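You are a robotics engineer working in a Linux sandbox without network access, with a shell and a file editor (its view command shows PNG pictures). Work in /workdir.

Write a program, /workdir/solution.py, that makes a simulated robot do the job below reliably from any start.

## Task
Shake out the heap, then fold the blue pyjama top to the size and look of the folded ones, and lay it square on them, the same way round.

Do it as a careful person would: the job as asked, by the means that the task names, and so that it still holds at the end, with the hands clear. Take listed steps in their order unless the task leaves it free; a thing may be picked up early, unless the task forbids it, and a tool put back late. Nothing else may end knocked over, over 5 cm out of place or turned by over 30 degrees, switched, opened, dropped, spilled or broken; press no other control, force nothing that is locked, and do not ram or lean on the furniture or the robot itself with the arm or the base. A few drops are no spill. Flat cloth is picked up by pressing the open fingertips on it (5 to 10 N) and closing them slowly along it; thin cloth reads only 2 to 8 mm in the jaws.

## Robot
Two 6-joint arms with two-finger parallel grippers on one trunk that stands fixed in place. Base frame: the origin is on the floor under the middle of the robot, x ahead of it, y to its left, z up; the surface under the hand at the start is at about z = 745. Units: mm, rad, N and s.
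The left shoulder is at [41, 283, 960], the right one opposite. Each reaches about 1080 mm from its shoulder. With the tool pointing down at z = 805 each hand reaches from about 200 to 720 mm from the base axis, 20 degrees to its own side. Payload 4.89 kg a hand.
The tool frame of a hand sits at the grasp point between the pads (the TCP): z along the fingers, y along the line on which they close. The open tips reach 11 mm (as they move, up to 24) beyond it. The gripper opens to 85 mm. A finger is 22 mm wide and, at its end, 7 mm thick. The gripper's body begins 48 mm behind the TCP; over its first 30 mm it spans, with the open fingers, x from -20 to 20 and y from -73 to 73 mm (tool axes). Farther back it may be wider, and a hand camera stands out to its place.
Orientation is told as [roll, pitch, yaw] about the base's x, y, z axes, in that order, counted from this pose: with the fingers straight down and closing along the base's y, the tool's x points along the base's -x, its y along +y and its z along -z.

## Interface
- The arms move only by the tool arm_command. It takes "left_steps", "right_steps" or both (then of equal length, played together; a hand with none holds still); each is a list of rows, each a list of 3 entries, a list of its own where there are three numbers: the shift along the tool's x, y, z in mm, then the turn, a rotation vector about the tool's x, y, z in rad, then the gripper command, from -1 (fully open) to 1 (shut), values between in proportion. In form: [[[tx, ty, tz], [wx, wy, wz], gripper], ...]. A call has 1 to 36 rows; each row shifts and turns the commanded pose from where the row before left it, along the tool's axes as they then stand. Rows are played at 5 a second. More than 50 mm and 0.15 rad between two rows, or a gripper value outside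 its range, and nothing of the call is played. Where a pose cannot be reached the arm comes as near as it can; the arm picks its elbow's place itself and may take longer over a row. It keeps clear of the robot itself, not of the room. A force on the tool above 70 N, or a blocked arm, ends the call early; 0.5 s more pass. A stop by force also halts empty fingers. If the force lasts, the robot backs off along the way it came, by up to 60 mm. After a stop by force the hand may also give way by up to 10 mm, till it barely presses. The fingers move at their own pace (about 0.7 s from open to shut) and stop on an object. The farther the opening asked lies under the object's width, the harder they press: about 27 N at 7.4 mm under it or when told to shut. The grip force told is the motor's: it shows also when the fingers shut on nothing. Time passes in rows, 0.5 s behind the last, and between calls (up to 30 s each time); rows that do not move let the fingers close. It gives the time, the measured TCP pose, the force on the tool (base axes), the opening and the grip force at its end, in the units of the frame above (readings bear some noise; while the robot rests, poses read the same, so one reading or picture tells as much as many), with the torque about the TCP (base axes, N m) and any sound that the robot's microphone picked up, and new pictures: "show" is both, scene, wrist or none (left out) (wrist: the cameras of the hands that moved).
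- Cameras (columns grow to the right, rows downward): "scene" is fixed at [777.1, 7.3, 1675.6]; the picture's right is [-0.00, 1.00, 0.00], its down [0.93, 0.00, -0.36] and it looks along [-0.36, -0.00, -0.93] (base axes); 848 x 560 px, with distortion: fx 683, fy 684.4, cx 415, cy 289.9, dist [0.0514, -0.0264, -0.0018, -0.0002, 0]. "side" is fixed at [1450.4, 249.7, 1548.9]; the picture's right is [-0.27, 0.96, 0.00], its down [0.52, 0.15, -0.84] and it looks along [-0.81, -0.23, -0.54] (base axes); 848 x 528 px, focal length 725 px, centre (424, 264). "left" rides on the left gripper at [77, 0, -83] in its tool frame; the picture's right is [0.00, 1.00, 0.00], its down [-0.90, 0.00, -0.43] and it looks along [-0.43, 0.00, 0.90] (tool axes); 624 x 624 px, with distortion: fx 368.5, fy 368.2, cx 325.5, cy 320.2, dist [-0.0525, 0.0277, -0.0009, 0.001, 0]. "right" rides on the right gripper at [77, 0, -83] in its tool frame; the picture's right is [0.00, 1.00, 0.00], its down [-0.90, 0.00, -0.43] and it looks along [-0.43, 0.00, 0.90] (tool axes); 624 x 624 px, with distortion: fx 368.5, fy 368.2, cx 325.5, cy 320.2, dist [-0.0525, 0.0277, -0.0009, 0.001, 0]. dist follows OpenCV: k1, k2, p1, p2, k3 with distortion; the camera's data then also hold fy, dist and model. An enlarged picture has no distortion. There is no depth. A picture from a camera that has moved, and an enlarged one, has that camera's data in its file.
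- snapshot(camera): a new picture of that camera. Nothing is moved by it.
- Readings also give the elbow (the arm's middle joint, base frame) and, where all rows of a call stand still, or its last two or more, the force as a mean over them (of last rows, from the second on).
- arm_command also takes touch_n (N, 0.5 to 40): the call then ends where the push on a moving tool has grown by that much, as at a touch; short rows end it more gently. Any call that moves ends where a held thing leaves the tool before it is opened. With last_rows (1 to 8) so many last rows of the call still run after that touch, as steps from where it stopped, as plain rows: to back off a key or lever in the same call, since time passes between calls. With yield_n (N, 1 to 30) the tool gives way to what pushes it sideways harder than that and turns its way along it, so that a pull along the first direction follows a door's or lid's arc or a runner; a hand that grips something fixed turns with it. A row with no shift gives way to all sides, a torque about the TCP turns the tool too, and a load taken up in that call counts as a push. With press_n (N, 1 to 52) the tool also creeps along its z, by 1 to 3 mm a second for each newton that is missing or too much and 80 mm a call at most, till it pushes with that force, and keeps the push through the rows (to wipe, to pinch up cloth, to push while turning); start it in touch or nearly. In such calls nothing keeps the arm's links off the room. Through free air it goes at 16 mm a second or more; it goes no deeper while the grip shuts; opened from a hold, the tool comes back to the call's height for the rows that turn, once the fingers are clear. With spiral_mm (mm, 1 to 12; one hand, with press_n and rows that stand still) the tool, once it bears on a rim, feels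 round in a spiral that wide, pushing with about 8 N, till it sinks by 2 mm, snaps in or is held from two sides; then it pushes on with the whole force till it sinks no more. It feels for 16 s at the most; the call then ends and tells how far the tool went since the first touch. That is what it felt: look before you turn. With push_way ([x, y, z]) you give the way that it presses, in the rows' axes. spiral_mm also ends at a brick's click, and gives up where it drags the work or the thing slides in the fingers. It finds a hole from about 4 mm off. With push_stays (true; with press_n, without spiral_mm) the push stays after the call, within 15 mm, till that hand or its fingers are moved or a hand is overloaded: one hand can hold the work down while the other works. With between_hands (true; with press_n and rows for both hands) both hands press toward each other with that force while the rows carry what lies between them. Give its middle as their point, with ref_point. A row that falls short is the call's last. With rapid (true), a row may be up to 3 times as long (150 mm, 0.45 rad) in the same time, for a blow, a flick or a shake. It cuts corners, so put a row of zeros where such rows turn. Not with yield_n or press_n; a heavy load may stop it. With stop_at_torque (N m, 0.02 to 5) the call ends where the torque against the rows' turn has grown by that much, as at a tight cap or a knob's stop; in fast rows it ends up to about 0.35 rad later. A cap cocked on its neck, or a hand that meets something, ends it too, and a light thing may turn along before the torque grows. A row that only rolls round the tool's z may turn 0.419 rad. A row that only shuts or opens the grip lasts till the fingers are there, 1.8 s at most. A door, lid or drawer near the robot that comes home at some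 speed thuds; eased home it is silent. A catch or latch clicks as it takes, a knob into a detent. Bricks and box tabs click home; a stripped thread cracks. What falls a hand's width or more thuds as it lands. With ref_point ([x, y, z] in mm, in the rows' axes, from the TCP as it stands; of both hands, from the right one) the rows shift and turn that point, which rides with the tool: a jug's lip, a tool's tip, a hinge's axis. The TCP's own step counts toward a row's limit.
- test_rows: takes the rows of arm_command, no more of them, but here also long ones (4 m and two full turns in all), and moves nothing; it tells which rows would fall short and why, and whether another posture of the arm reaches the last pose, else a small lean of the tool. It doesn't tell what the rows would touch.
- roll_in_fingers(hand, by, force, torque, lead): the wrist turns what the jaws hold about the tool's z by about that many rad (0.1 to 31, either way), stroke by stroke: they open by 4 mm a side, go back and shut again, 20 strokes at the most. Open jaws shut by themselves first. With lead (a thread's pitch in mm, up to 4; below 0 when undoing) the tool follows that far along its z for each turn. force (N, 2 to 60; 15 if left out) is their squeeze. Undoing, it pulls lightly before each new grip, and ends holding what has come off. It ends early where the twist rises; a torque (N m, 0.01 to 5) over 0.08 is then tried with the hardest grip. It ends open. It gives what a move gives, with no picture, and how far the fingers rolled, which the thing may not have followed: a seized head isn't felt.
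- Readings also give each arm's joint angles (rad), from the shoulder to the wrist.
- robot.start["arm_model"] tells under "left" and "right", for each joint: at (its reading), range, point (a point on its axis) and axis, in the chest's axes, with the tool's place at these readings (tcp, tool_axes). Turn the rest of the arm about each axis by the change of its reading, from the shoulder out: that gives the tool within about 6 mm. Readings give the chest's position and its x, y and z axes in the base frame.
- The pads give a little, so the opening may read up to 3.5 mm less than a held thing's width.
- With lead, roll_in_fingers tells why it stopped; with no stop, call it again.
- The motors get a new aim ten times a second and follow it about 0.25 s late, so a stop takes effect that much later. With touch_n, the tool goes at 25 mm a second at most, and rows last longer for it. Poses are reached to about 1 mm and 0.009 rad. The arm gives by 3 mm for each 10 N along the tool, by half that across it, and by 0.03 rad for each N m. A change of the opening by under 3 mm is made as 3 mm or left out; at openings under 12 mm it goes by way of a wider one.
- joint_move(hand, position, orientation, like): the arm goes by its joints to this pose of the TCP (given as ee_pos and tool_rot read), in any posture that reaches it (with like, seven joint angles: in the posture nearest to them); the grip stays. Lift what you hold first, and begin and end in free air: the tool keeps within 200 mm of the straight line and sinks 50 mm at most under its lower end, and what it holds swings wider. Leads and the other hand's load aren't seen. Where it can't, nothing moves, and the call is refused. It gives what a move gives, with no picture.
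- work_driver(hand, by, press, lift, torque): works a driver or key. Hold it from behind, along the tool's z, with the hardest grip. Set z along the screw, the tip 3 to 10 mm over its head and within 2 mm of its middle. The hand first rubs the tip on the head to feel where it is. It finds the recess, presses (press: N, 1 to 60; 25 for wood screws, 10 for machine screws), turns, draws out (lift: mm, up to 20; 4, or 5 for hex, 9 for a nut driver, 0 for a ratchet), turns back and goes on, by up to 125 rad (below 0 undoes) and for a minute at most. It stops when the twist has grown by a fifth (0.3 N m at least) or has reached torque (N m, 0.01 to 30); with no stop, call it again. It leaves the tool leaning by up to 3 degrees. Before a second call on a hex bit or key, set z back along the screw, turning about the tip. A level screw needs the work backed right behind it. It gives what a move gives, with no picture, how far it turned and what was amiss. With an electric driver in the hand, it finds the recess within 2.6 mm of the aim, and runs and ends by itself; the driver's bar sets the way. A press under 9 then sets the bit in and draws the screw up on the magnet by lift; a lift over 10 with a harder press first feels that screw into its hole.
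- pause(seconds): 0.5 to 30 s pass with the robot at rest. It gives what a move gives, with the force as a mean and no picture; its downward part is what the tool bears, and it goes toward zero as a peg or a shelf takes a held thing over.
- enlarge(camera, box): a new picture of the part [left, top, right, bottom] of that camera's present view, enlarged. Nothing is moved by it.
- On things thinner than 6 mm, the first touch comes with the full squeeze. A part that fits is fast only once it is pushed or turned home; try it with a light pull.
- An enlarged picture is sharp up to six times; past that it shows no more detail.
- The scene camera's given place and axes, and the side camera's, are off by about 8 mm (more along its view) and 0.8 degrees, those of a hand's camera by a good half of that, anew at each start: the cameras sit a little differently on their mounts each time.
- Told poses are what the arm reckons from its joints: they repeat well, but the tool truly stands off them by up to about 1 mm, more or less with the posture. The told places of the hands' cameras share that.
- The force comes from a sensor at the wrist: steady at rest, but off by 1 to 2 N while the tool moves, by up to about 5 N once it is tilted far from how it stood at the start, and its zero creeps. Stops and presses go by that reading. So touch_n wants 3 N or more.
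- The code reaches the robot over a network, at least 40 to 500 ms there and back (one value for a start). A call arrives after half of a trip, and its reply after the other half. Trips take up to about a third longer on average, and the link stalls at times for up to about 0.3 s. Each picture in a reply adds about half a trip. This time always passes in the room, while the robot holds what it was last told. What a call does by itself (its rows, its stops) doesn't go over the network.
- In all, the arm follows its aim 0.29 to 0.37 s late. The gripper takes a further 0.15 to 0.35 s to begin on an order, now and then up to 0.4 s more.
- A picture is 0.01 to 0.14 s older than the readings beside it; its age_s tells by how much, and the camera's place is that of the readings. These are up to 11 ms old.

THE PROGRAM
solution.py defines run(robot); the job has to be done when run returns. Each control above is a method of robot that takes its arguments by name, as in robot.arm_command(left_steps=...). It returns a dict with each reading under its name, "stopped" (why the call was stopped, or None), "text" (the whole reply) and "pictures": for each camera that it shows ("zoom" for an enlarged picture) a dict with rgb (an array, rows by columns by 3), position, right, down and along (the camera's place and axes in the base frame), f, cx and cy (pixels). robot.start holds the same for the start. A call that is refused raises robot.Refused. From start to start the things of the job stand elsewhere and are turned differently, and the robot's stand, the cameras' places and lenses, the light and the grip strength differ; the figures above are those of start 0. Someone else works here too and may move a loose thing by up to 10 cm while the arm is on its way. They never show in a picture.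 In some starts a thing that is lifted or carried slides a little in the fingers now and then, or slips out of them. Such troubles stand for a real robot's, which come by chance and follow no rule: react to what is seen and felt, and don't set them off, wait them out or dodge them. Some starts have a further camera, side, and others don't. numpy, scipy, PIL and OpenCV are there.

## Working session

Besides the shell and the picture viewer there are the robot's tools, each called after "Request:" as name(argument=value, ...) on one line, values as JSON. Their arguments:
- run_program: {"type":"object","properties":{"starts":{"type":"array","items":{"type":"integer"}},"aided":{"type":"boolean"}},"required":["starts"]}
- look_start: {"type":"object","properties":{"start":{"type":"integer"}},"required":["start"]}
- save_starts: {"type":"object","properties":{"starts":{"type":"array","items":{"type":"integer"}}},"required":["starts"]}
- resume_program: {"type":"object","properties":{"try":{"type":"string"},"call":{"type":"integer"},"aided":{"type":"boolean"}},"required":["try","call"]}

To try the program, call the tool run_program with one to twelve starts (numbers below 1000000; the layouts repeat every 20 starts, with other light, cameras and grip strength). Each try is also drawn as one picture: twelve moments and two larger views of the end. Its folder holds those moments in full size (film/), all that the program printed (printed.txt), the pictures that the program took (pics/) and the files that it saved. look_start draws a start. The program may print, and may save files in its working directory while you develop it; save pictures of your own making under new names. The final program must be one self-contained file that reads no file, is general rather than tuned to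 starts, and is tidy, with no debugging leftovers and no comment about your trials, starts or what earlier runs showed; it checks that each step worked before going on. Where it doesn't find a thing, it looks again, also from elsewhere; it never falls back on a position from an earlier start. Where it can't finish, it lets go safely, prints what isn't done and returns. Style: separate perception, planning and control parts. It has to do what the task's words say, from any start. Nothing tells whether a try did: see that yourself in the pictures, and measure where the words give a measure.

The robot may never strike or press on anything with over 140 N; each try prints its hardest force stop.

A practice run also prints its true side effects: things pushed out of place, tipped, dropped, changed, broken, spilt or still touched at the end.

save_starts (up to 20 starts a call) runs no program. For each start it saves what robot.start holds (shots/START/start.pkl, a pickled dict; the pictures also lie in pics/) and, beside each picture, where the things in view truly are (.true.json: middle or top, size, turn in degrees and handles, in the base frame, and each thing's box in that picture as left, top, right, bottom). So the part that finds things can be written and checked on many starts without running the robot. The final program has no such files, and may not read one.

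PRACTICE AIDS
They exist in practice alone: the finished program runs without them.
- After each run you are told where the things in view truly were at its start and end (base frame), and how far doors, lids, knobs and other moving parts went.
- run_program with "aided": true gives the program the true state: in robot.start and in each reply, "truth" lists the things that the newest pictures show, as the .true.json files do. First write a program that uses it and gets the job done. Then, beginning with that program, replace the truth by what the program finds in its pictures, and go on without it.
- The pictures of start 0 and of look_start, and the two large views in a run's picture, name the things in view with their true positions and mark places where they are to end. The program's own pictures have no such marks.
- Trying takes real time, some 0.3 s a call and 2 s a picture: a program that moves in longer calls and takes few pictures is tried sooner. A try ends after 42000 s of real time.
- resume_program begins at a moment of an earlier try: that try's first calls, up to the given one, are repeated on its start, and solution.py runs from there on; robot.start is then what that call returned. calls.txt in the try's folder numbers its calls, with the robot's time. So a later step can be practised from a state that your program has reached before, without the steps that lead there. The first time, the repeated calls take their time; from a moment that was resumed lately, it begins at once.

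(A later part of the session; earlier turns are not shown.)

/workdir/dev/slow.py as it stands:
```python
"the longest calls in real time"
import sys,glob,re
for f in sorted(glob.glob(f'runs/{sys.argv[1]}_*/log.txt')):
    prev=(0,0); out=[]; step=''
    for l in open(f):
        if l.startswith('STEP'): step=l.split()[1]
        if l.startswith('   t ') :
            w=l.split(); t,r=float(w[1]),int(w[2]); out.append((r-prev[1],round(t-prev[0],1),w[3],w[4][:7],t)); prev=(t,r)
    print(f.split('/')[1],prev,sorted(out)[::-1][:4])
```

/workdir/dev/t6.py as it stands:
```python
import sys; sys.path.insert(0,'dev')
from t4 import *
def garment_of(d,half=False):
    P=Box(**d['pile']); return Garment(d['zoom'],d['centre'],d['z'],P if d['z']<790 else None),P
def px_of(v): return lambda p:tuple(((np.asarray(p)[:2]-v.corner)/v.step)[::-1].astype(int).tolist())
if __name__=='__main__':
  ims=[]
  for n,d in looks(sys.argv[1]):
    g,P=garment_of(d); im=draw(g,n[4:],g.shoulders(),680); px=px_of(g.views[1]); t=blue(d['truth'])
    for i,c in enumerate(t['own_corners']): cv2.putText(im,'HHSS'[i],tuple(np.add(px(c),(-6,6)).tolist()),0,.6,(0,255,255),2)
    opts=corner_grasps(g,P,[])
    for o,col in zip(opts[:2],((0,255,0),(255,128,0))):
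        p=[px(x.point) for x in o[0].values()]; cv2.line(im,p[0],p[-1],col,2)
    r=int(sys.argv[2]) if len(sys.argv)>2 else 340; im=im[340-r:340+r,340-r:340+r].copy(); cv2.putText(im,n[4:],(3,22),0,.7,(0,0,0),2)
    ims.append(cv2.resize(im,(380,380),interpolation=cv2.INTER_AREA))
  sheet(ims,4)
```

Request:
run_program(starts=[203,209,219,205,211,217,218,200,202,207,210,215], aided=true)

```text
start 203: the program ran to its end; ended at 435 s after 245 calls; force stops 0; side effects: none; picture: runs/015_start203/film.png
truly, at the start (base frame, mm): blue pyjama top middle [727.0, -224.0, 777.0], its own corners (two of the hem, then the upper outer ends) [[690.0, -247.0, 746.0], [711.0, -199.0, 747.0], [799.0, -135.0, 746.0], [739.0, -289.0, 746.0]], the middle of its top edge [754.0, -201.0, 789.0], 20% lying open; folded pyjama top middle [594.0, -14.0, 776.0], turned 147.0 degrees; folded pyjama top middle [586.0, -16.0, 755.0], turned 144.0 degrees
truly, at the end (base frame, mm): blue pyjama top middle [597.0, -12.0, 801.0], its own corners (two of the hem, then the upper outer ends) [[557.0, -109.0, 788.0], [518.0, -53.0, 797.0], [597.0, -26.0, 792.0], [577.0, -5.0, 788.0]], the middle of its top edge [532.0, -87.0, 810.0], 27% lying open; folded pyjama top middle [594.0, -14.0, 776.0], turned 147.0 degrees; folded pyjama top middle [586.0, -16.0, 755.0], turned 144.0 degrees
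The top lies folded on the pile.

start 209: the program ran to its end; ended at 531 s after 296 calls; force stops 0; side effects: none; picture: runs/015_start209/film.png
truly, at the start (base frame, mm): blue pyjama top middle [727.0, -224.0, 777.0], its own corners (two of the hem, then the upper outer ends) [[690.0, -247.0, 746.0], [711.0, -199.0, 747.0], [799.0, -135.0, 746.0], [739.0, -289.0, 746.0]], the middle of its top edge [754.0, -201.0, 789.0], 20% lying open; folded pyjama top middle [505.0, 20.0, 776.0], turned 134.0 degrees; folded pyjama top middle [497.0, 20.0, 755.0], turned 131.0 degrees
truly, at the end (base frame, mm): blue pyjama top middle [508.0, 26.0, 803.0], its own corners (two of the hem, then the upper outer ends) [[458.0, -33.0, 789.0], [471.0, -10.0, 799.0], [478.0, 1.0, 796.0], [479.0, 38.0, 787.0]], the middle of its top edge [427.0, -49.0, 818.0], 28% lying open; folded pyjama top middle [505.0, 20.0, 776.0], turned 134.0 degrees; folded pyjama top middle [497.0, 20.0, 755.0], turned 131.0 degrees
Looking again, as a pinch came up empty
The top lies folded on the pile.

start 219: the program ran to its end; ended at 400 s after 244 calls; force stops 0; side effects: none; picture: runs/015_start219/film.png
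truly, at the start (base frame, mm): blue pyjama top middle [657.0, -295.0, 777.0], its own corners (two of the hem, then the upper outer ends) [[619.0, -318.0, 746.0], [640.0, -270.0, 747.0], [728.0, -206.0, 746.0], [668.0, -360.0, 746.0]], the middle of its top edge [683.0, -272.0, 789.0], 20% lying open; folded pyjama top middle [504.0, -80.0, 776.0], turned 156.0 degrees; folded pyjama top middle [497.0, -83.0, 755.0], turned 153.0 degrees
truly, at the end (base frame, mm): blue pyjama top middle [506.0, -73.0, 802.0], its own corners (two of the hem, then the upper outer ends) [[475.0, -141.0, 788.0], [478.0, -152.0, 790.0], [521.0, -79.0, 796.0], [470.0, -78.0, 787.0]], the middle of its top edge [456.0, -186.0, 810.0], 29% lying open; folded pyjama top middle [504.0, -80.0, 776.0], turned 156.0 degrees; folded pyjama top middle [497.0, -83.0, 755.0], turned 153.0 degrees
Looking again, as cloth sticks out above the collar
The top lies folded on the pile.

start 205: the program ran to its end; ended at 298 s after 150 calls; force stops 0; side effects: none; picture: runs/015_start205/film.png
truly, at the start (base frame, mm): blue pyjama top middle [779.0, -236.0, 777.0], its own corners (two of the hem, then the upper outer ends) [[816.0, -212.0, 746.0], [795.0, -260.0, 747.0], [707.0, -324.0, 746.0], [767.0, -170.0, 746.0]], the middle of its top edge [752.0, -259.0, 789.0], 19% lying open; folded pyjama top middle [597.0, -40.0, 776.0], turned 135.0 degrees; folded pyjama top middle [589.0, -40.0, 755.0], turned 132.0 degrees
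truly, at the end (base frame, mm): blue pyjama top middle [602.0, -33.0, 802.0], its own corners (two of the hem, then the upper outer ends) [[548.0, -94.0, 788.0], [517.0, -55.0, 789.0], [609.0, -56.0, 800.0], [573.0, -25.0, 794.0]], the middle of its top edge [522.0, -123.0, 797.0], 28% lying open; folded pyjama top middle [597.0, -40.0, 776.0], turned 135.0 degrees; folded pyjama top middle [589.0, -40.0, 755.0], turned 132.0 degrees
The top lies folded on the pile.

start 211: the program ran to its end; ended at 392 s after 214 calls; force stops 0; side effects: none; picture: runs/015_start211/film.png
truly, at the start (base frame, mm): blue pyjama top middle [708.0, -236.0, 777.0], its own corners (two of the hem, then the upper outer ends) [[745.0, -212.0, 746.0], [724.0, -260.0, 747.0], [637.0, -324.0, 746.0], [696.0, -170.0, 746.0]], the middle of its top edge [681.0, -259.0, 789.0], 19% lying open; folded pyjama top middle [559.0, -13.0, 776.0], turned 153.0 degrees; folded pyjama top middle [551.0, -16.0, 755.0], turned 150.0 degrees
truly, at the end (base frame, mm): blue pyjama top middle [562.0, -9.0, 801.0], its own corners (two of the hem, then the upper outer ends) [[523.0, -67.0, 788.0], [470.0, -69.0, 788.0], [562.0, -31.0, 804.0], [519.0, -5.0, 787.0]], the middle of its top edge [513.0, -107.0, 791.0], 28% lying open; folded pyjama top middle [559.0, -13.0, 776.0], turned 153.0 degrees; folded pyjama top middle [551.0, -16.0, 755.0], turned 150.0 degrees
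The top lies folded on the pile.

start 217: the program ran to its end; ended at 180 s after 108 calls; force stops 0; side effects: none; picture: runs/015_start217/film.png
truly, at the start (base frame, mm): blue pyjama top middle [743.0, -200.0, 777.0], its own corners (two of the hem, then the upper outer ends) [[781.0, -177.0, 746.0], [760.0, -225.0, 747.0], [672.0, -289.0, 746.0], [732.0, -135.0, 746.0]], the middle of its top edge [717.0, -223.0, 789.0], 19% lying open; folded pyjama top middle [558.0, 26.0, 776.0], turned 113.0 degrees; folded pyjama top middle [551.0, 29.0, 755.0], turned 110.0 degrees
truly, at the end (base frame, mm): blue pyjama top middle [565.0, 29.0, 804.0], its own corners (two of the hem, then the upper outer ends) [[490.0, 18.0, 788.0], [500.0, 8.0, 803.0], [559.0, -10.0, 806.0], [533.0, 42.0, 792.0]], the middle of its top edge [450.0, -17.0, 789.0], 28% lying open; folded pyjama top middle [558.0, 26.0, 776.0], turned 113.0 degrees; folded pyjama top middle [551.0, 29.0, 755.0], turned 110.0 degrees
The top lies folded on the pile.

start 218: the program ran to its end; ended at 254 s after 151 calls; force stops 0; side effects: none; picture: runs/015_start218/film.png
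truly, at the start (base frame, mm): blue pyjama top middle [814.0, -271.0, 777.0], its own corners (two of the hem, then the upper outer ends) [[851.0, -247.0, 746.0], [830.0, -296.0, 747.0], [743.0, -359.0, 746.0], [802.0, -206.0, 746.0]], the middle of its top edge [788.0, -294.0, 789.0], 19% lying open; folded pyjama top middle [597.0, -28.0, 776.0], turned 142.0 degrees; folded pyjama top middle [589.0, -30.0, 755.0], turned 139.0 degrees
truly, at the end (base frame, mm): blue pyjama top middle [600.0, -23.0, 801.0], its own corners (two of the hem, then the upper outer ends) [[549.0, -61.0, 788.0], [520.0, -77.0, 789.0], [613.0, -56.0, 796.0], [566.0, -9.0, 788.0]], the middle of its top edge [532.0, -119.0, 788.0], 27% lying open; folded pyjama top middle [597.0, -28.0, 776.0], turned 142.0 degrees; folded pyjama top middle [589.0, -30.0, 755.0], turned 139.0 degrees
The top lies folded on the pile.

start 200: the program ran to its end; ended at 184 s after 108 calls; force stops 0; side effects: none; picture: runs/015_start200/film.png
truly, at the start (base frame, mm): blue pyjama top middle [728.0, -218.0, 777.0], its own corners (two of the hem, then the upper outer ends) [[799.0, -268.0, 747.0], [731.0, -227.0, 746.0], [764.0, -114.0, 746.0], [716.0, -311.0, 746.0]], the middle of its top edge [684.0, -135.0, 747.0], 20% lying open; folded pyjama top middle [519.0, 32.0, 776.0], turned 129.0 degrees; folded pyjama top middle [511.0, 32.0, 755.0], turned 126.0 degrees
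truly, at the end (base frame, mm): blue pyjama top middle [524.0, 39.0, 806.0], its own corners (two of the hem, then the upper outer ends) [[442.0, -3.0, 788.0], [453.0, -10.0, 793.0], [527.0, 69.0, 788.0], [518.0, 37.0, 793.0]], the middle of its top edge [444.0, -35.0, 793.0], 26% lying open; folded pyjama top middle [519.0, 32.0, 776.0], turned 129.0 degrees; folded pyjama top middle [511.0, 32.0, 755.0], turned 126.0 degrees
The top lies folded on the pile.

start 202: the program ran to its end; ended at 178 s after 105 calls; force stops 0; side effects: none; picture: runs/015_start202/film.png
truly, at the start (base frame, mm): blue pyjama top middle [743.0, -206.0, 777.0], its own corners (two of the hem, then the upper outer ends) [[672.0, -156.0, 747.0], [740.0, -198.0, 746.0], [707.0, -310.0, 746.0], [755.0, -114.0, 746.0]], the middle of its top edge [786.0, -289.0, 747.0], 21% lying open; folded pyjama top middle [544.0, 21.0, 776.0], turned 143.0 degrees; folded pyjama top middle [536.0, 20.0, 755.0], turned 140.0 degrees
truly, at the end (base frame, mm): blue pyjama top middle [547.0, 27.0, 803.0], its own corners (two of the hem, then the upper outer ends) [[493.0, -4.0, 788.0], [478.0, -31.0, 788.0], [553.0, 4.0, 807.0], [526.0, 36.0, 788.0]], the middle of its top edge [465.0, -72.0, 794.0], 28% lying open; folded pyjama top middle [544.0, 21.0, 776.0], turned 143.0 degrees; folded pyjama top middle [536.0, 20.0, 755.0], turned 140.0 degrees
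The top lies folded on the pile.

start 207: the program ran to its end; ended at 163 s after 108 calls; force stops 0; side effects: none; picture: runs/015_start207/film.png
truly, at the start (base frame, mm): blue pyjama top middle [728.0, -218.0, 777.0], its own corners (two of the hem, then the upper outer ends) [[799.0, -268.0, 747.0], [731.0, -226.0, 746.0], [764.0, -114.0, 746.0], [716.0, -311.0, 746.0]], the middle of its top edge [684.0, -135.0, 747.0], 20% lying open; folded pyjama top middle [566.0, 38.0, 776.0], turned 147.0 degrees; folded pyjama top middle [558.0, 36.0, 755.0], turned 145.0 degrees
truly, at the end (base frame, mm): blue pyjama top middle [573.0, 41.0, 800.0], its own corners (two of the hem, then the upper outer ends) [[528.0, -33.0, 789.0], [486.0, -26.0, 799.0], [572.0, 36.0, 798.0], [571.0, 62.0, 796.0]], the middle of its top edge [510.0, -44.0, 795.0], 28% lying open; folded pyjama top middle [566.0, 38.0, 776.0], turned 147.0 degrees; folded pyjama top middle [558.0, 36.0, 755.0], turned 145.0 degrees
The top lies folded on the pile.

start 210: the program ran to its end; ended at 171 s after 106 calls; force stops 0; side effects: none; picture: runs/015_start210/film.png
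truly, at the start (base frame, mm): blue pyjama top middle [672.0, -277.0, 777.0], its own corners (two of the hem, then the upper outer ends) [[601.0, -227.0, 747.0], [669.0, -268.0, 746.0], [636.0, -380.0, 746.0], [684.0, -184.0, 746.0]], the middle of its top edge [716.0, -360.0, 747.0], 21% lying open; folded pyjama top middle [438.0, -58.0, 776.0], turned 134.0 degrees; folded pyjama top middle [430.0, -59.0, 755.0], turned 131.0 degrees
truly, at the end (base frame, mm): blue pyjama top middle [436.0, -61.0, 800.0], its own corners (two of the hem, then the upper outer ends) [[382.0, -110.0, 788.0], [322.0, -97.0, 787.0], [447.0, -86.0, 795.0], [404.0, -57.0, 788.0]], the middle of its top edge [341.0, -138.0, 802.0], 28% lying open; folded pyjama top middle [438.0, -58.0, 776.0], turned 134.0 degrees; folded pyjama top middle [430.0, -59.0, 755.0], turned 131.0 degrees
The top lies folded on the pile.

start 215: the program ran to its end; ended at 326 s after 204 calls; force stops 0; side effects: none; picture: runs/015_start215/film.png
truly, at the start (base frame, mm): blue pyjama top middle [728.0, -218.0, 777.0], its own corners (two of the hem, then the upper outer ends) [[799.0, -268.0, 747.0], [731.0, -227.0, 746.0], [764.0, -114.0, 746.0], [716.0, -311.0, 746.0]], the middle of its top edge [684.0, -135.0, 747.0], 20% lying open; folded pyjama top middle [572.0, -19.0, 776.0], turned 135.0 degrees; folded pyjama top middle [564.0, -19.0, 755.0], turned 132.0 degrees
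truly, at the end (base frame, mm): blue pyjama top middle [581.0, -7.0, 800.0], its own corners (two of the hem, then the upper outer ends) [[545.0, -35.0, 792.0], [491.0, -59.0, 795.0], [599.0, -31.0, 795.0], [545.0, 22.0, 787.0]], the middle of its top edge [487.0, -93.0, 787.0], 29% lying open; folded pyjama top middle [572.0, -19.0, 776.0], turned 135.0 degrees; folded pyjama top middle [564.0, -19.0, 755.0], turned 132.0 degrees
Looking again, as the folded length is off by -19 mm
The top lies folded on the pile.
```

```bash
cd /workdir; python3 dev/t7.py '015_*/*stack.pkl' 4 | cut -c5-260 | sed 's/np.float64//g; s/array//g'; python3 dev/slow.py 015 | cut -c1-170; grep -H "^HALF" runs/015_*/log.txt | cut -c6-120
```

```text
start200/07_stack corners [[92, -66], [94, 86], [-98, 76], [-90, -98]] neck [-100.   -5.] top 842.0 c [8. 2.] 0.26 ('print', ([-111.,    2.]), 2.6, 'out', (3.0), 'pile', ([0., 0.]), (1.4))
start202/07_stack corners [[-107, -78], [100, -79], [97, 86], [-90, 99]] neck [-122.    7.] top 833.0 c [7. 1.] 0.28 ('print', ([-99.,  13.]), -2.9, 'out', (11.0), 'pile', ([ 3., -2.]), (-0.2))
start203/13_stack corners [[-118, -77], [77, -100], [101, 79], [-80, 102]] neck [-95.  12.] top 832.0 c [ 3. -1.] 0.27 ('print', ([-103.,   13.]), -4.3, 'out', (15.0), 'pile', ([4., 1.]), (-0.8))
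start205/09_stack corners [[-94, -97], [107, -82], [113, 82], [-87, 86]] neck [-112.   -6.] top 836.0 c [8. 1.] 0.28 ('print', ([-102.,    6.]), -2.5, 'out', (7.0), 'pile', ([ 5., -0.]), (0.3))
start207/07_stack corners [[-106, -81], [107, -90], [98, 90], [-86, 91]] neck [-99.   2.] top 829.0 c [ 6. -4.] 0.28 ('print', ([-109.,   -2.]), 3.2, 'out', (13.0), 'pile', ([1., 1.]), (1.2))
start209/16_stack corners [[-101, -86], [93, -89], [108, 85], [-93, 86]] neck [-104.    5.] top 833.0 c [6. 2.] 0.28 ('print', ([-102.,    6.]), -1.5, 'out', (11.0), 'pile', ([5., 0.]), (-0.1))
start210/07_stack corners [[-107, -90], [103, -82], [90, 84], [-106, 91]] neck [-125.   10.] top 830.0 c [-4. -1.] 0.28 ('print', ([-107.,    6.]), -0.8, 'out', (18.0), 'pile', ([ 0., -1.]), (0.7))
start211/12_stack corners [[-93, -95], [104, -86], [89, 91], [-107, 89]] neck [-105.   -2.] top 830.0 c [ 5. -1.] 0.28 ('print', ([-102.,    7.]), -2.7, 'out', (11.0), 'pile', ([ 5., -0.]), (-0.2))
start215/12_stack corners [[-100, -79], [124, -81], [102, 86], [-101, 88]] neck [-112.    8.] top 831.0 c [15.  2.] 0.29 ('print', ([-105.,   12.]), -1.2, 'out', (14.0), 'pile', ([6., 1.]), (-1.0))
start217/07_stack corners [[99, -67], [110, 83], [-97, 88], [-103, -92]] neck [-116.    3.] top 836.0 c [8. 0.] 0.28 ('print', ([-108.,    4.]), 1.6, 'out', (9.0), 'pile', ([0., 1.]), (1.0))
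start218/09_stack corners [[-102, -85], [103, -83], [99, 85], [-90, 91]] neck [-112.   -5.] top 826.0 c [6. 1.] 0.27 ('print', ([-103.,    6.]), -1.2, 'out', (7.0), 'pile', ([ 3., -1.]), (-0.8))
start219/14_stack corners [[-106, -87], [100, -82], [96, 87], [-105, 80]] neck [-116.    1.] top 832.0 c [7. 1.] 0.29 ('print', ([-100.,   11.]), -0.9, 'out', (16.0), 'pile', ([3., 0.]), (0.6))
015_start200 (182.8, 5776) [(266, 3.0, '7', 'press_n', 36.7), (246, 2.9, '7', 'press_n', 161.3), (243, 3.7, '9', 'l:[1071', 56.5), (226, 3.8, '9', 'l:[814,', 52.8)]
015_start202 (176.5, 5281) [(289, 3.1, '7', 'press_n', 36.7), (286, 4.4, '16', 'l:[1046', 53.0), (278, 4.5, '14', 'l:[709,', 158.9), (240, 3.1, '10', 'l:[816,', 39.8)]
015_start203 (433.7, 9850) [(279, 3.0, '7', 'press_n', 35.9), (234, 3.2, '11', 'touch_n', 31.1), (221, 3.8, '15', 'l:[1071', 136.3), (220, 4.7, '14', 'l:[797,', 50.2)]
015_start205 (296.0, 8148) [(361, 3.1, '7', 'press_n', 44.8), (339, 3.7, '13', 'l:[625,', 281.1), (325, 3.1, '10', 'l:[703,', 284.2), (300, 4.0, '11', 'touch_n', 40.0)]
015_start207 (162.0, 5422) [(260, 2.9, '7', 'press_n', 32.9), (245, 2.9, '11', 'l:[782,', 146.3), (241, 3.4, '13', 'touch_n', 39.3), (232, 3.0, '10', 'l:[834,', 35.9)]
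015_start209 (529.4, 11160) [(305, 3.0, '7', 'press_n', 38.2), (212, 3.1, '11', 'touch_n', 33.5), (202, 4.0, '14', 'l:[763,', 51.3), (194, 3.0, '10', 'l:[759,', 41.2)]
015_start210 (170.2, 5032) [(242, 3.3, '11', 'l:[817,', 39.3), (230, 3.7, '13', 'l:[631,', 153.2), (222, 2.8, '10', 'l:[423,', 162.3), (215, 2.1, '7', 'press_n', 36.0)]
015_start211 (390.1, 9267) [(285, 2.9, '7', 'press_n', 39.1), (238, 3.4, '11', 'touch_n', 34.7), (231, 3.8, '14', 'l:[1057', 56.5), (230, 3.9, '14', 'touch_n', 46.1)]
015_start215 (325.7, 8630) [(257, 4.6, '14', 'touch_n', 40.0), (240, 3.6, '10', 'l:[857,', 35.4), (231, 4.1, '12', 'l:[767,', 49.3), (214, 3.6, '10', 'l:[758,', 159.3)]
015_start217 (179.0, 5465) [(323, 3.3, '12', 'l:[598,', 170.8), (265, 2.8, '7', 'press_n', 36.6), (241, 3.9, '15', 'l:[662,', 160.5), (236, 3.3, '11', 'touch_n', 31.0)]
015_start218 (253.2, 7790) [(296, 4.5, '14', 'l:[905,', 51.6), (270, 2.4, '7', 'press_n', 34.6), (249, 3.9, '14', 'l:[606,', 47.1), (244, 3.0, '11', 'l:[872,', 37.6)]
015_start219 (399.1, 9856) [(260, 4.2, '13', 'l:[1034', 128.4), (227, 3.2, '11', 'touch_n', 30.0), (217, 2.8, '7', 'press_n', 112.8), (216, 3.0, '10', 'l:[825,', 115.8)]
015_start200/log.txt:HALF fold 211 collar 6 hem 38 slope 0.03 True
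015_start202/log.txt:HALF fold 200 collar -13 hem -0 slope -0.02 False
015_start203/log.txt:HALF fold 211 collar 3 hem 38 slope -0.00 True
015_start205/log.txt:HALF fold 208 collar -13 hem 16 slope 0.06 False
015_start207/log.txt:HALF fold 212 collar 5 hem 40 slope -0.01 True
015_start209/log.txt:HALF fold 204 collar -13 hem 9 slope 0.00 False
015_start210/log.txt:HALF fold 205 collar -13 hem 10 slope -0.03 False
015_start211/log.txt:HALF fold 203 collar -11 hem 22 slope -0.10 True
015_start215/log.txt:HALF fold 207 collar 6 hem 29 slope -0.02 True
015_start215/log.txt:HALF fold 220 collar -13 hem 40 slope -0.09 False
015_start217/log.txt:HALF fold 209 collar -13 hem 17 slope 0.09 False
015_start218/log.txt:HALF fold 204 collar -13 hem 9 slope -0.04 False
015_start219/log.txt:HALF fold 207 collar -13 hem 13 slope -0.02 False
```

View /tmp/m.png

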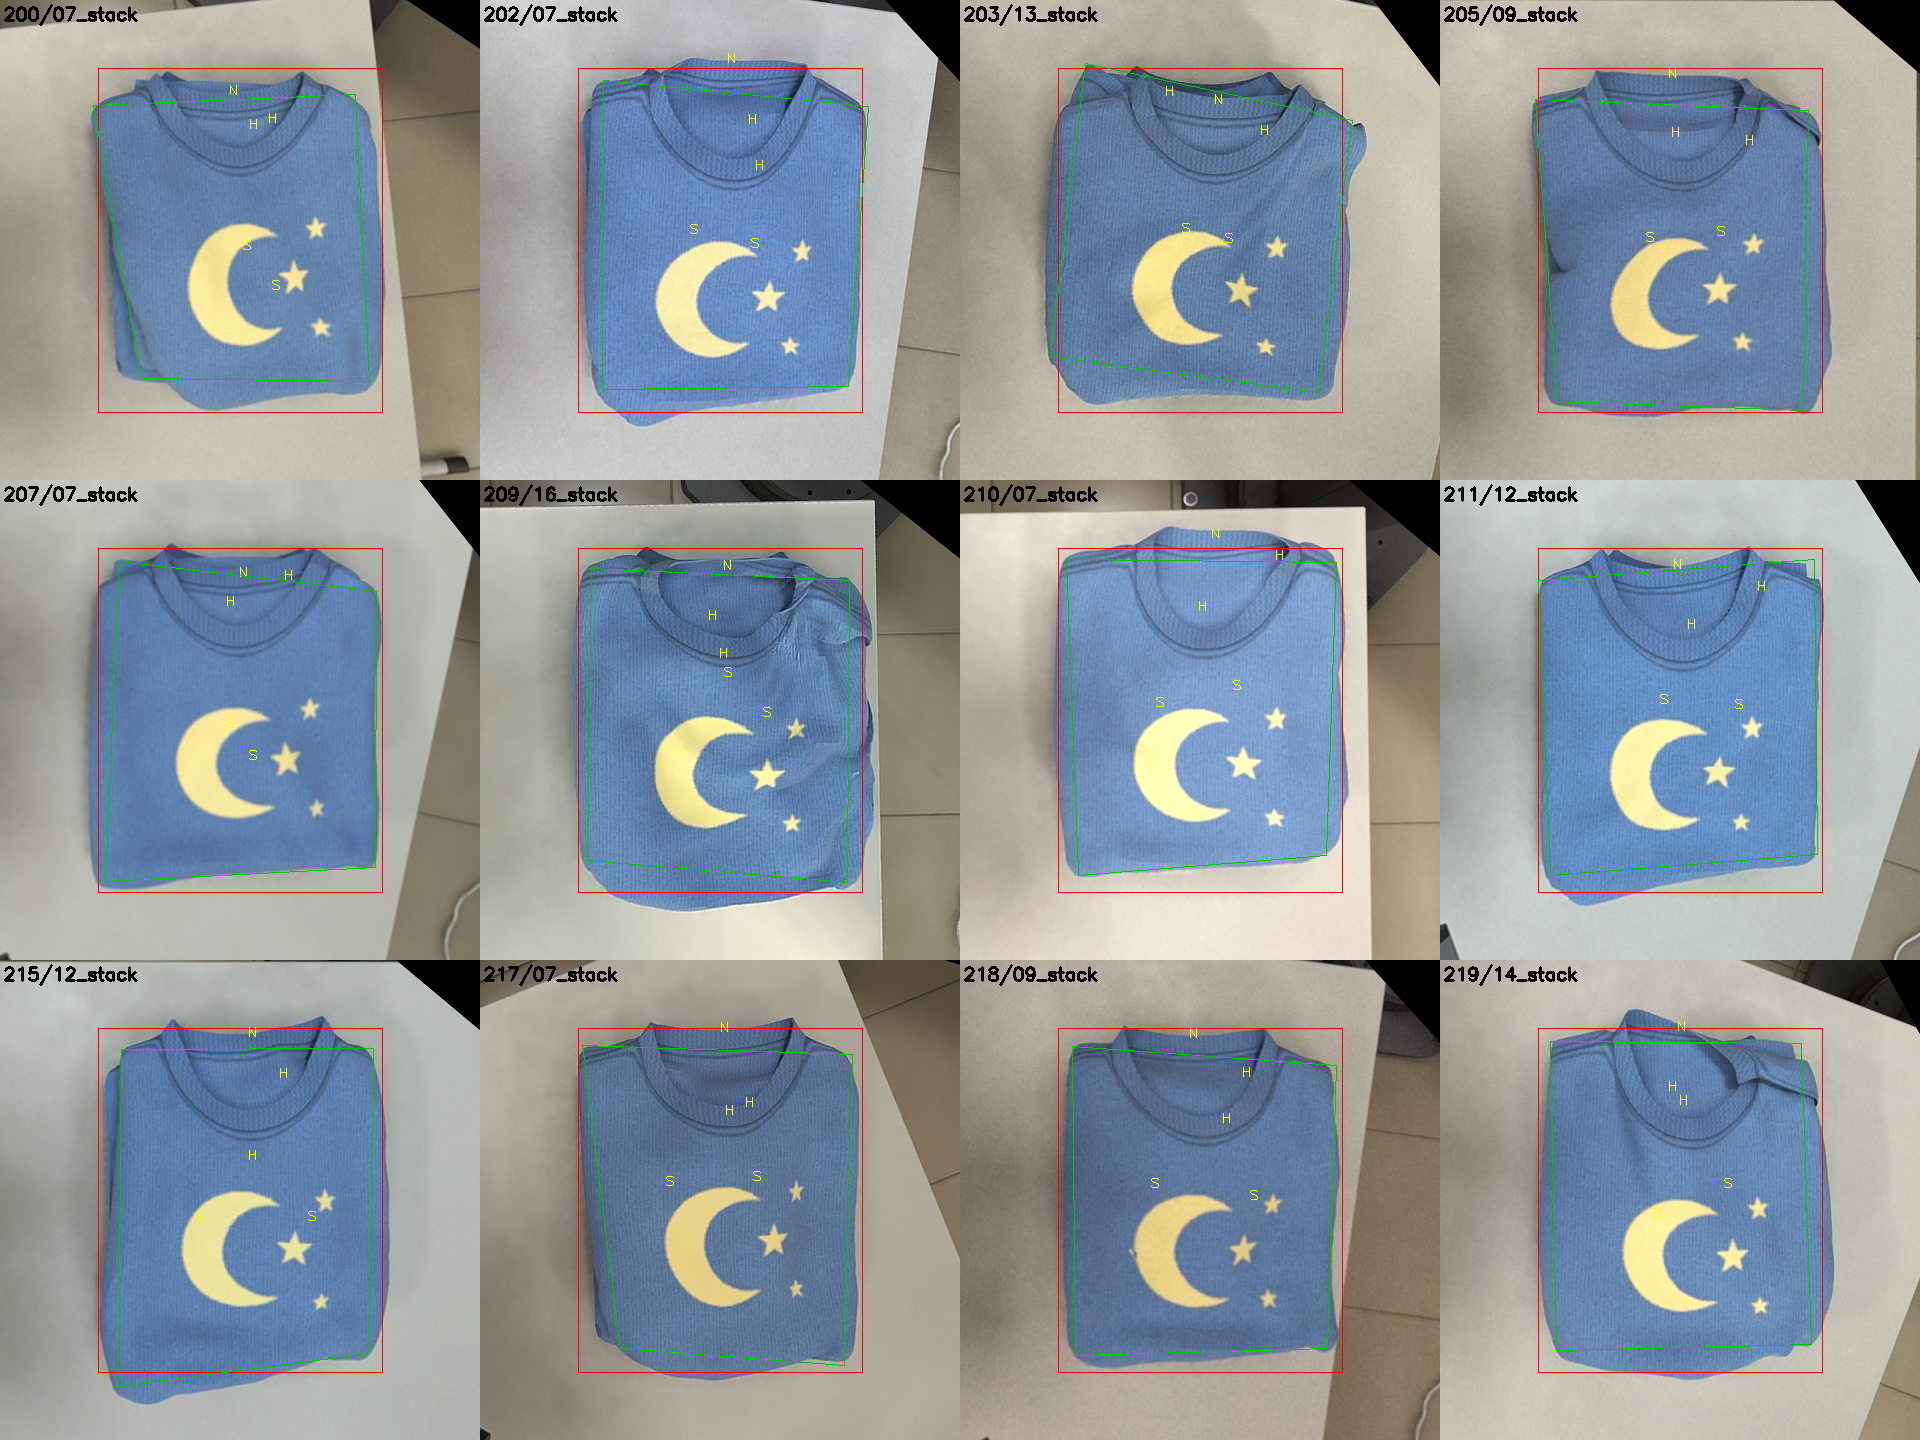

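```bash
cd /workdir; python3 dev/t7.py '015_*/*half.pkl' 5 | cut -c5-200 | sed 's/np.float64//g; s/array//g'; for s in 200 203 209 219; do echo == $s; grep -A14 "^STEP stack" runs/015_start$s/log.txt | cut -c1-700; done
```

```text
start200/06_half corners [[21, -154], [202, -170], [167, 193], [26, 140]] neck [15.  1.] top 778.0 c [117.  -7.] 0.47
start202/06_half corners [[-17, 119], [15, -172], [190, -168], [158, 190]] neck [35.  8.] top 795.0 c [100.  -7.] 0.49
start203/12_half corners [[191, -182], [198, 153], [38, 146], [53, -163]] neck [22. -0.] top 787.0 c [120.  -5.] 0.44
start205/08_half corners [[10, -162], [203, -163], [210, 141], [22, 132]] neck [31.  1.] top 786.0 c [111.  -7.] 0.45
start207/06_half corners [[33, -153], [207, -169], [174, 194], [32, 149]] neck [17. -3.] top 781.0 c [119.  -7.] 0.45
start209/15_half corners [[27, 173], [21, -160], [187, -151], [184, 158]] neck [25.  8.] top 792.0 c [98.  0.] 0.46
start210/06_half corners [[-14, 121], [18, -168], [201, -168], [130, 216]] neck [24. 13.] top 787.0 c [104.  -6.] 0.48
start211/11_half corners [[40, -171], [208, -149], [177, 156], [23, 148]] neck [ 2. -9.] top 786.0 c [106.  -5.] 0.44
start215/06_half corners [[212, -158], [154, 198], [28, 130], [36, -174]] neck [23. -3.] top 780.0 c [115.  -8.] 0.44
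start215/11_half corners [[26, -140], [223, -153], [189, 155], [24, 155]] neck [-11.  -3.] top 786.0 c [112.   1.] 0.48
start217/06_half corners [[-1, -125], [187, -168], [206, 157], [24, 143]] neck [12.  5.] top 787.0 c [107.  -2.] 0.44
start218/08_half corners [[-6, 116], [24, -170], [208, -163], [190, 162]] neck [58. -0.] top 806.0 c [110. -10.] 0.45
start219/08_half corners [[-17, 146], [13, -147], [172, -188], [187, 162]] neck [-5. -0.] top 782.0 c [98. -2.] 0.47
start219/13_half corners [[2, 155], [19, -154], [156, -177], [149, 190]] neck [43. 11.] top 790.0 c [100.   3.] 0.47
== 200
STEP stack []
TAKE {'left': ([727, -120], 138, -132, [-3, -3]), 'right': ([653, -201], 138, 48, [3, 3])}
   t 151.4 4281 19 l:[729, -119, 827] F[-0.4, -0.9, 0.9] w38.3 f0.1 r:[652, -204, 827] F[-0.9, 0.4, 0.8] w37.7 f0.1 
   t 154.0 4343 9 touch_n l:[728, -119, 784] F[0.6, -0.8, 0.9] w38.3 f0.1 r:[651, -202, 783] F[0.0, -0.1, 1.0] w37.7 f0.0 
   t 155.5 4422 3 press_n l:[728, -119, 778] F[0.0, -1.5, 1.4] w38.3 f0.1 r:[652, -202, 778] F[-0.4, 0.0, 1.1] w37.7 f0.1 
   t 156.9 4513 3 press_n l:[729, -119, 775] F[1.2, -1.4, 4.8] w38.3 f0.2 r:[652, -202, 774] F[-0.7, -0.2, 3.6] w38.0 f0.5 
   t 158.4 4611 3 press_n l:[729, -119, 775] F[0.4, -0.8, 6.3] w38.3 f0.5 r:[652, -202, 773] F[-1.5, -0.5, 8.0] w38.0 f0.9 
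   t 161.3 4857 7 press_n l:[729, -119, 775] F[-1.2, -1.2, 7.5] w4.1 f31.7 r:[652, -202, 774] F[1.0, 1.1, 9.2] w4.9 f31.9 
   route [{'l': ([766, -153, 875], -133, [0, -6]), 'r': ([690, -236, 875], 48, [0, 0])}, {'l': ([766, -153, 1116], -133, [12, -18]), 'r': ([690, -236, 1116], 48, [0, 0])}, {'l': ([539, 118, 1116], -140, [0, -12]), 'r': ([454, 46, 1116], 41, [0, 0])}]
   t 164.5 5075 11 l:[739, -122, 1133] F[0.7, -0.8, 0.8] w4.1 f31.9 r:[670, -211, 1134] F[0.8, -0.1, -0.2] w4.3 f31.6 
   t 167.7 5247 11 l:[540, 122, 1138] F[0.8, -1.0, 0.4] w4.1 f31.7 r:[455, 46, 1139] F[-0.1, -0.1, 0.1] w4.3 f31.6 
   route [{'l': ([585, 65, 1038], -140, [-6, -6]), 'r': ([499, -8, 1038], 41, [0, 0])}, {'l': ([623, 19, 998], -140, [0, -12]), 'r': ([538, -53, 998], 41, [0, 0])}, {'l': ([640, 0, 978], -140, [-6, -12]), 'r': ([555, -73, 978], 41, [0, 0])}, {'l': ([595, 53, 906], -140, [6, -8]), 'r': ([509, -20, 906], 41, [0, 10])}, {'l': ([557, 97, 849], -140, [19, -17]), 'r': ([472, 25, 849], 41, [25, -11])}, {'l': ([532, 127, 815], -140, [20, -42]), 'r': ([447, 54, 815], 41, [26, -24])}, {'l': ([523, 137, 808], -140, [32, -36]), 'r': ([438, 65, 808], 41, [32, -24])}]
   t 171.2 5445 12 l:[584, 64, 918] F[0.3, -0.7, 0.7] w4.1 f32.0 r:[501, -13, 918] F[-0.3, 0.4, 0.5] w4.3 f31.5 
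   t 174.6 5650 13 l:[512, 150, 822] F[2.2, -0.8, 3.2] w4.1 f31.6 r:[426, 73, 825] F[0.2, 1.5, -0.5] w4.3 f31.7 
   t 176.2 5720 1 l:[512, 150, 822] F[2.9, 0.2, 2.5] w29.9 f0.0 r:[426, 73, 825] F[-0.7, 0.8, -0.6] w30.4 f0.1 
== 203
STEP stack []
TAKE {'left': ([897, 171], 110, -160, [-8, -3]), 'right': ([793, 133], 110, 20, [15, 5])}
   t 403.9 9296 23 l:[901, 170, 828] F[0.2, 0.3, 0.4] w37.6 f0.1 r:[790, 130, 827] F[0.7, -0.6, 1.1] w38.4 f0.0 
   t 406.6 9317 9 touch_n l:[900, 172, 784] F[-0.1, 0.3, 1.0] w37.6 f0.1 r:[788, 131, 783] F[0.7, -0.5, 1.2] w38.4 f0.0 
   t 408.0 9342 3 press_n l:[901, 172, 778] F[-0.2, 0.4, 0.8] w37.6 f0.0 r:[788, 131, 776] F[0.2, -0.2, 2.9] w38.4 f0.5 
   t 409.4 9373 3 press_n l:[901, 172, 773] F[-0.4, 0.4, 3.4] w38.1 f0.2 r:[788, 131, 775] F[-0.4, -0.4, 5.8] w38.7 f0.1 
   t 410.9 9406 3 press_n l:[901, 172, 772] F[-1.6, 0.6, 7.9] w38.1 f0.7 r:[788, 131, 775] F[-0.6, -0.6, 7.3] w38.7 f1.1 
   t 413.9 9484 7 press_n l:[902, 173, 774] F[-1.7, 0.5, 8.0] w3.5 f31.7 r:[789, 131, 776] F[1.9, -1.1, 9.2] w4.5 f32.1 
   route [{'l': ([917, 125, 875], -158, [6, -12]), 'r': ([811, 86, 875], 20, [6, 12])}, {'l': ([917, 125, 1114], -158, [18, -12]), 'r': ([811, 86, 1114], 20, [12, 18])}, {'l': ([597, 74, 1114], -124, [-6, -6]), 'r': ([534, -20, 1114], 56, [0, 6])}]
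   t 416.8 9548 10 l:[912, 131, 1121] F[-1.1, -0.5, -0.6] w3.5 f31.8 r:[807, 80, 1120] F[1.9, 0.2, -0.3] w4.0 f31.7 
   t 419.8 9614 11 l:[600, 76, 1134] F[-0.4, -0.5, 0.1] w3.2 f31.5 r:[534, -22, 1136] F[1.0, 1.2, 0.3] w4.0 f31.5 
   route [{'l': ([655, 35, 1039], -124, [-12, 0]), 'r': ([592, -59, 1039], 56, [0, 0])}, {'l': ([705, 2, 999], -124, [-6, -6]), 'r': ([642, -92, 999], 56, [0, 0])}, {'l': ([723, -10, 982], -124, [-12, 0]), 'r': ([660, -104, 982], 56, [0, 0])}, {'l': ([664, 30, 909], -124, [2, -6]), 'r': ([601, -65, 909], 56, [14, -6])}, {'l': ([614, 63, 849], -124, [19, -23]), 'r': ([551, -31, 849], 56, [25, -17])}, {'l': ([580, 86, 814], -124, [21, -28]), 'r': ([517, -9, 814], 56, [33, -22])}, {'l': ([568, 94, 806], -124, [33, -34]), 'r': ([505, -1, 806], 56, [33, -22])}]
   t 422.9 9681 10 l:[689, 15, 960] F[-0.4, -0.7, 0.3] w3.2 f31.7 r:[622, -80, 961] F[1.1, 0.1, 0.8] w4.0 f31.7 
   t 425.9 9763 11 l:[556, 105, 821] F[1.0, -0.3, -0.3] w3.2 f31.7 r:[493, 7, 823] F[1.3, -0.2, 2.2] w4.0 f32.4 
   t 427.6 9808 1 l:[556, 105, 821] F[0.6, 0.2, -0.5] w30.4 f0.0 r:[493, 7, 823] F[0.7, -0.6, 1.9] w30.1 f0.1 
== 209
STEP stack []
TAKE {'left': ([634, 257], 228, -42, [3, -3]), 'right': ([718, 182], 228, 138, [-3, 3])}
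   t 497.4 10514 20 l:[633, 260, 827] F[0.2, 0.7, 0.5] w38.1 f0.1 r:[720, 180, 827] F[-0.7, 0.5, 0.0] w38.1 f0.0 
   t 500.2 10538 9 touch_n l:[634, 257, 784] F[0.2, 0.3, 0.7] w38.1 f0.1 r:[718, 181, 784] F[-0.7, 0.6, 0.0] w38.1 f0.1 
   t 501.8 10566 3 press_n l:[634, 257, 778] F[-0.2, 0.4, 0.0] w38.1 f0.0 r:[718, 182, 775] F[-0.9, 0.9, 0.2] w38.1 f0.2 
   t 503.3 10598 3 press_n l:[634, 257, 772] F[-0.5, -0.1, 5.2] w38.5 f0.6 r:[718, 182, 771] F[-0.4, 1.4, 8.7] w38.1 f1.7 
   t 505.6 10664 7 press_n l:[633, 258, 774] F[1.5, 0.4, 8.0] w4.4 f42.9 r:[719, 182, 773] F[-0.7, 1.2, 7.1] w4.8 f28.4 
   route [{'l': ([667, 295, 875], -42, [0, 0]), 'r': ([752, 219, 875], 138, [6, 12])}, {'l': ([667, 295, 1115], -42, [0, 0]), 'r': ([752, 219, 1115], 138, [18, 24])}, {'l': ([530, 108, 1115], -136, [0, 0]), 'r': ([449, 29, 1115], 44, [6, 6])}]
   t 510.3 10783 14 l:[632, 246, 1134] F[0.3, 0.4, -0.7] w4.4 f42.8 r:[669, 162, 1132] F[-0.8, 0.6, -1.9] w4.4 f26.2 
   t 513.8 10866 13 l:[530, 108, 1137] F[-1.0, 0.0, -0.5] w4.4 f43.0 r:[446, 27, 1138] F[-0.2, 1.5, -1.3] w4.4 f26.9 
   route [{'l': ([579, 57, 1040], -136, [-6, -6]), 'r': ([497, -21, 1040], 44, [0, 0])}, {'l': ([621, 14, 1000], -136, [0, -12]), 'r': ([539, -65, 1000], 44, [0, 0])}, {'l': ([636, -2, 984], -136, [-6, -12]), 'r': ([554, -80, 984], 44, [0, 0])}, {'l': ([586, 50, 910], -136, [-11, -7]), 'r': ([504, -28, 910], 44, [7, -7])}, {'l': ([544, 94, 850], -136, [15, -22]), 'r': ([462, 15, 850], 44, [15, -10])}, {'l': ([516, 123, 815], -136, [22, -35]), 'r': ([434, 44, 815], 44, [28, -23])}, {'l': ([506, 134, 808], -136, [16, -29]), 'r': ([424, 55, 808], 44, [34, -23])}]
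   t 518.0 10967 11 l:[589, 54, 930] F[-0.3, -0.7, 0.0] w4.4 f42.8 r:[499, -24, 929] F[-0.2, 1.2, -0.6] w4.4 f25.9 
   t 521.1 11067 11 l:[499, 145, 827] F[0.5, 0.6, 1.7] w4.4 f42.2 r:[412, 63, 824] F[-0.3, -0.6, -0.7] w4.4 f25.7 
   t 522.8 11116 1 l:[499, 145, 827] F[0.4, 0.9, 1.4] w30.4 f0.0 r:[412, 63, 824] F[-0.6, -0.3, -1.0] w30.4 f0.1 
   t 524.6 11147 4 l:[488, 165, 924] F[-0.3, 1.0, 0.2] w30.4 f0.1 r:[388, 79, 918] F[-0.8, -0.1, -1.2] w30.4 f0.1 
== 219
STEP stack []
TAKE {'left': ([658, 182], 223, -47, [3, -3]), 'right': ([735, 101], 223, 133, [-3, 3])}
   t 369.9 9283 19 l:[658, 184, 827] F[0.1, -0.6, -0.4] w38.4 f0.0 r:[737, 101, 827] F[-0.5, -0.1, -0.4] w38.0 f0.0 
   t 372.5 9305 9 touch_n l:[657, 183, 784] F[-0.2, -0.5, 0.2] w38.4 f0.1 r:[736, 100, 784] F[-0.3, 0.0, 0.1] w38.0 f0.0 
   t 373.8 9330 3 press_n l:[657, 183, 776] F[-0.2, -0.3, -0.1] w38.4 f0.0 r:[736, 100, 776] F[-0.2, -0.1, 0.1] w38.0 f0.0 
   t 375.2 9357 3 press_n l:[657, 183, 772] F[-1.0, 0.0, 6.3] w38.8 f0.6 r:[736, 100, 772] F[-1.7, -0.9, 6.9] w38.4 f0.0 
   t 377.9 9436 7 press_n l:[657, 183, 774] F[1.0, -2.2, 6.1] w5.2 f19.1 r:[737, 100, 773] F[-1.7, 1.0, 7.1] w4.4 f31.1 
   route [{'l': ([693, 217, 875], -47, [0, 0]), 'r': ([773, 134, 875], 133, [0, 6])}, {'l': ([693, 217, 1117], -47, [0, 0]), 'r': ([773, 134, 1117], 133, [12, 18])}, {'l': ([490, 9, 1117], -114, [0, 0]), 'r': ([445, -96, 1117], 66, [0, 6])}]
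   t 381.9 9533 12 l:[660, 182, 1135] F[-0.1, 0.2, -0.5] w4.4 f31.6 r:[713, 88, 1134] F[-0.4, -0.1, -0.7] w4.0 f32.3 
   t 384.9 9598 11 l:[489, 10, 1138] F[-0.4, -0.4, -0.7] w4.0 f31.7 r:[444, -98, 1137] F[-0.2, 0.3, -0.3] w4.0 f31.7 
   route [{'l': ([554, -19, 1041], -114, [0, 0]), 'r': ([509, -124, 1041], 66, [6, 6])}, {'l': ([609, -42, 1001], -114, [-6, -6]), 'r': ([564, -147, 1001], 66, [0, 0])}, {'l': ([631, -52, 983], -114, [-12, 0]), 'r': ([585, -157, 983], 66, [0, 0])}, {'l': ([565, -23, 910], -114, [-3, -4]), 'r': ([520, -128, 910], 66, [9, -4])}, {'l': ([511, 0, 851], -114, [22, -12]), 'r': ([465, -105, 851], 66, [22, 0])}, {'l': ([474, 16, 817], -114, [31, -16]), 'r': ([429, -89, 817], 66, [31, -10])}, {'l': ([461, 22, 809], -114, [37, -16]), 'r': ([415, -83, 809], 66, [37, -4])}]
   t 388.0 9676 10 l:[594, -33, 961] F[-0.3, -0.6, 0.0] w4.0 f32.2 r:[544, -139, 962] F[0.5, 0.6, 0.3] w4.0 f31.6 
   t 391.0 9768 11 l:[447, 27, 827] F[0.0, -2.9, -2.1] w4.0 f32.0 r:[402, -81, 826] F[0.0, -0.6, 0.2] w4.0 f31.8 
   t 393.4 9816 1 l:[447, 27, 827] F[-0.2, -2.3, -2.0] w30.0 f0.1 r:[402, -81, 826] F[0.0, -0.9, 0.2] w30.0 f0.0 
   t 394.9 9843 4 l:[421, 38, 920] F[0.1, -2.2, -2.5] w30.0 f0.1 r:[376, -79, 921] F[-0.5, -0.6, 0.0] w30.0 f0.1 
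```

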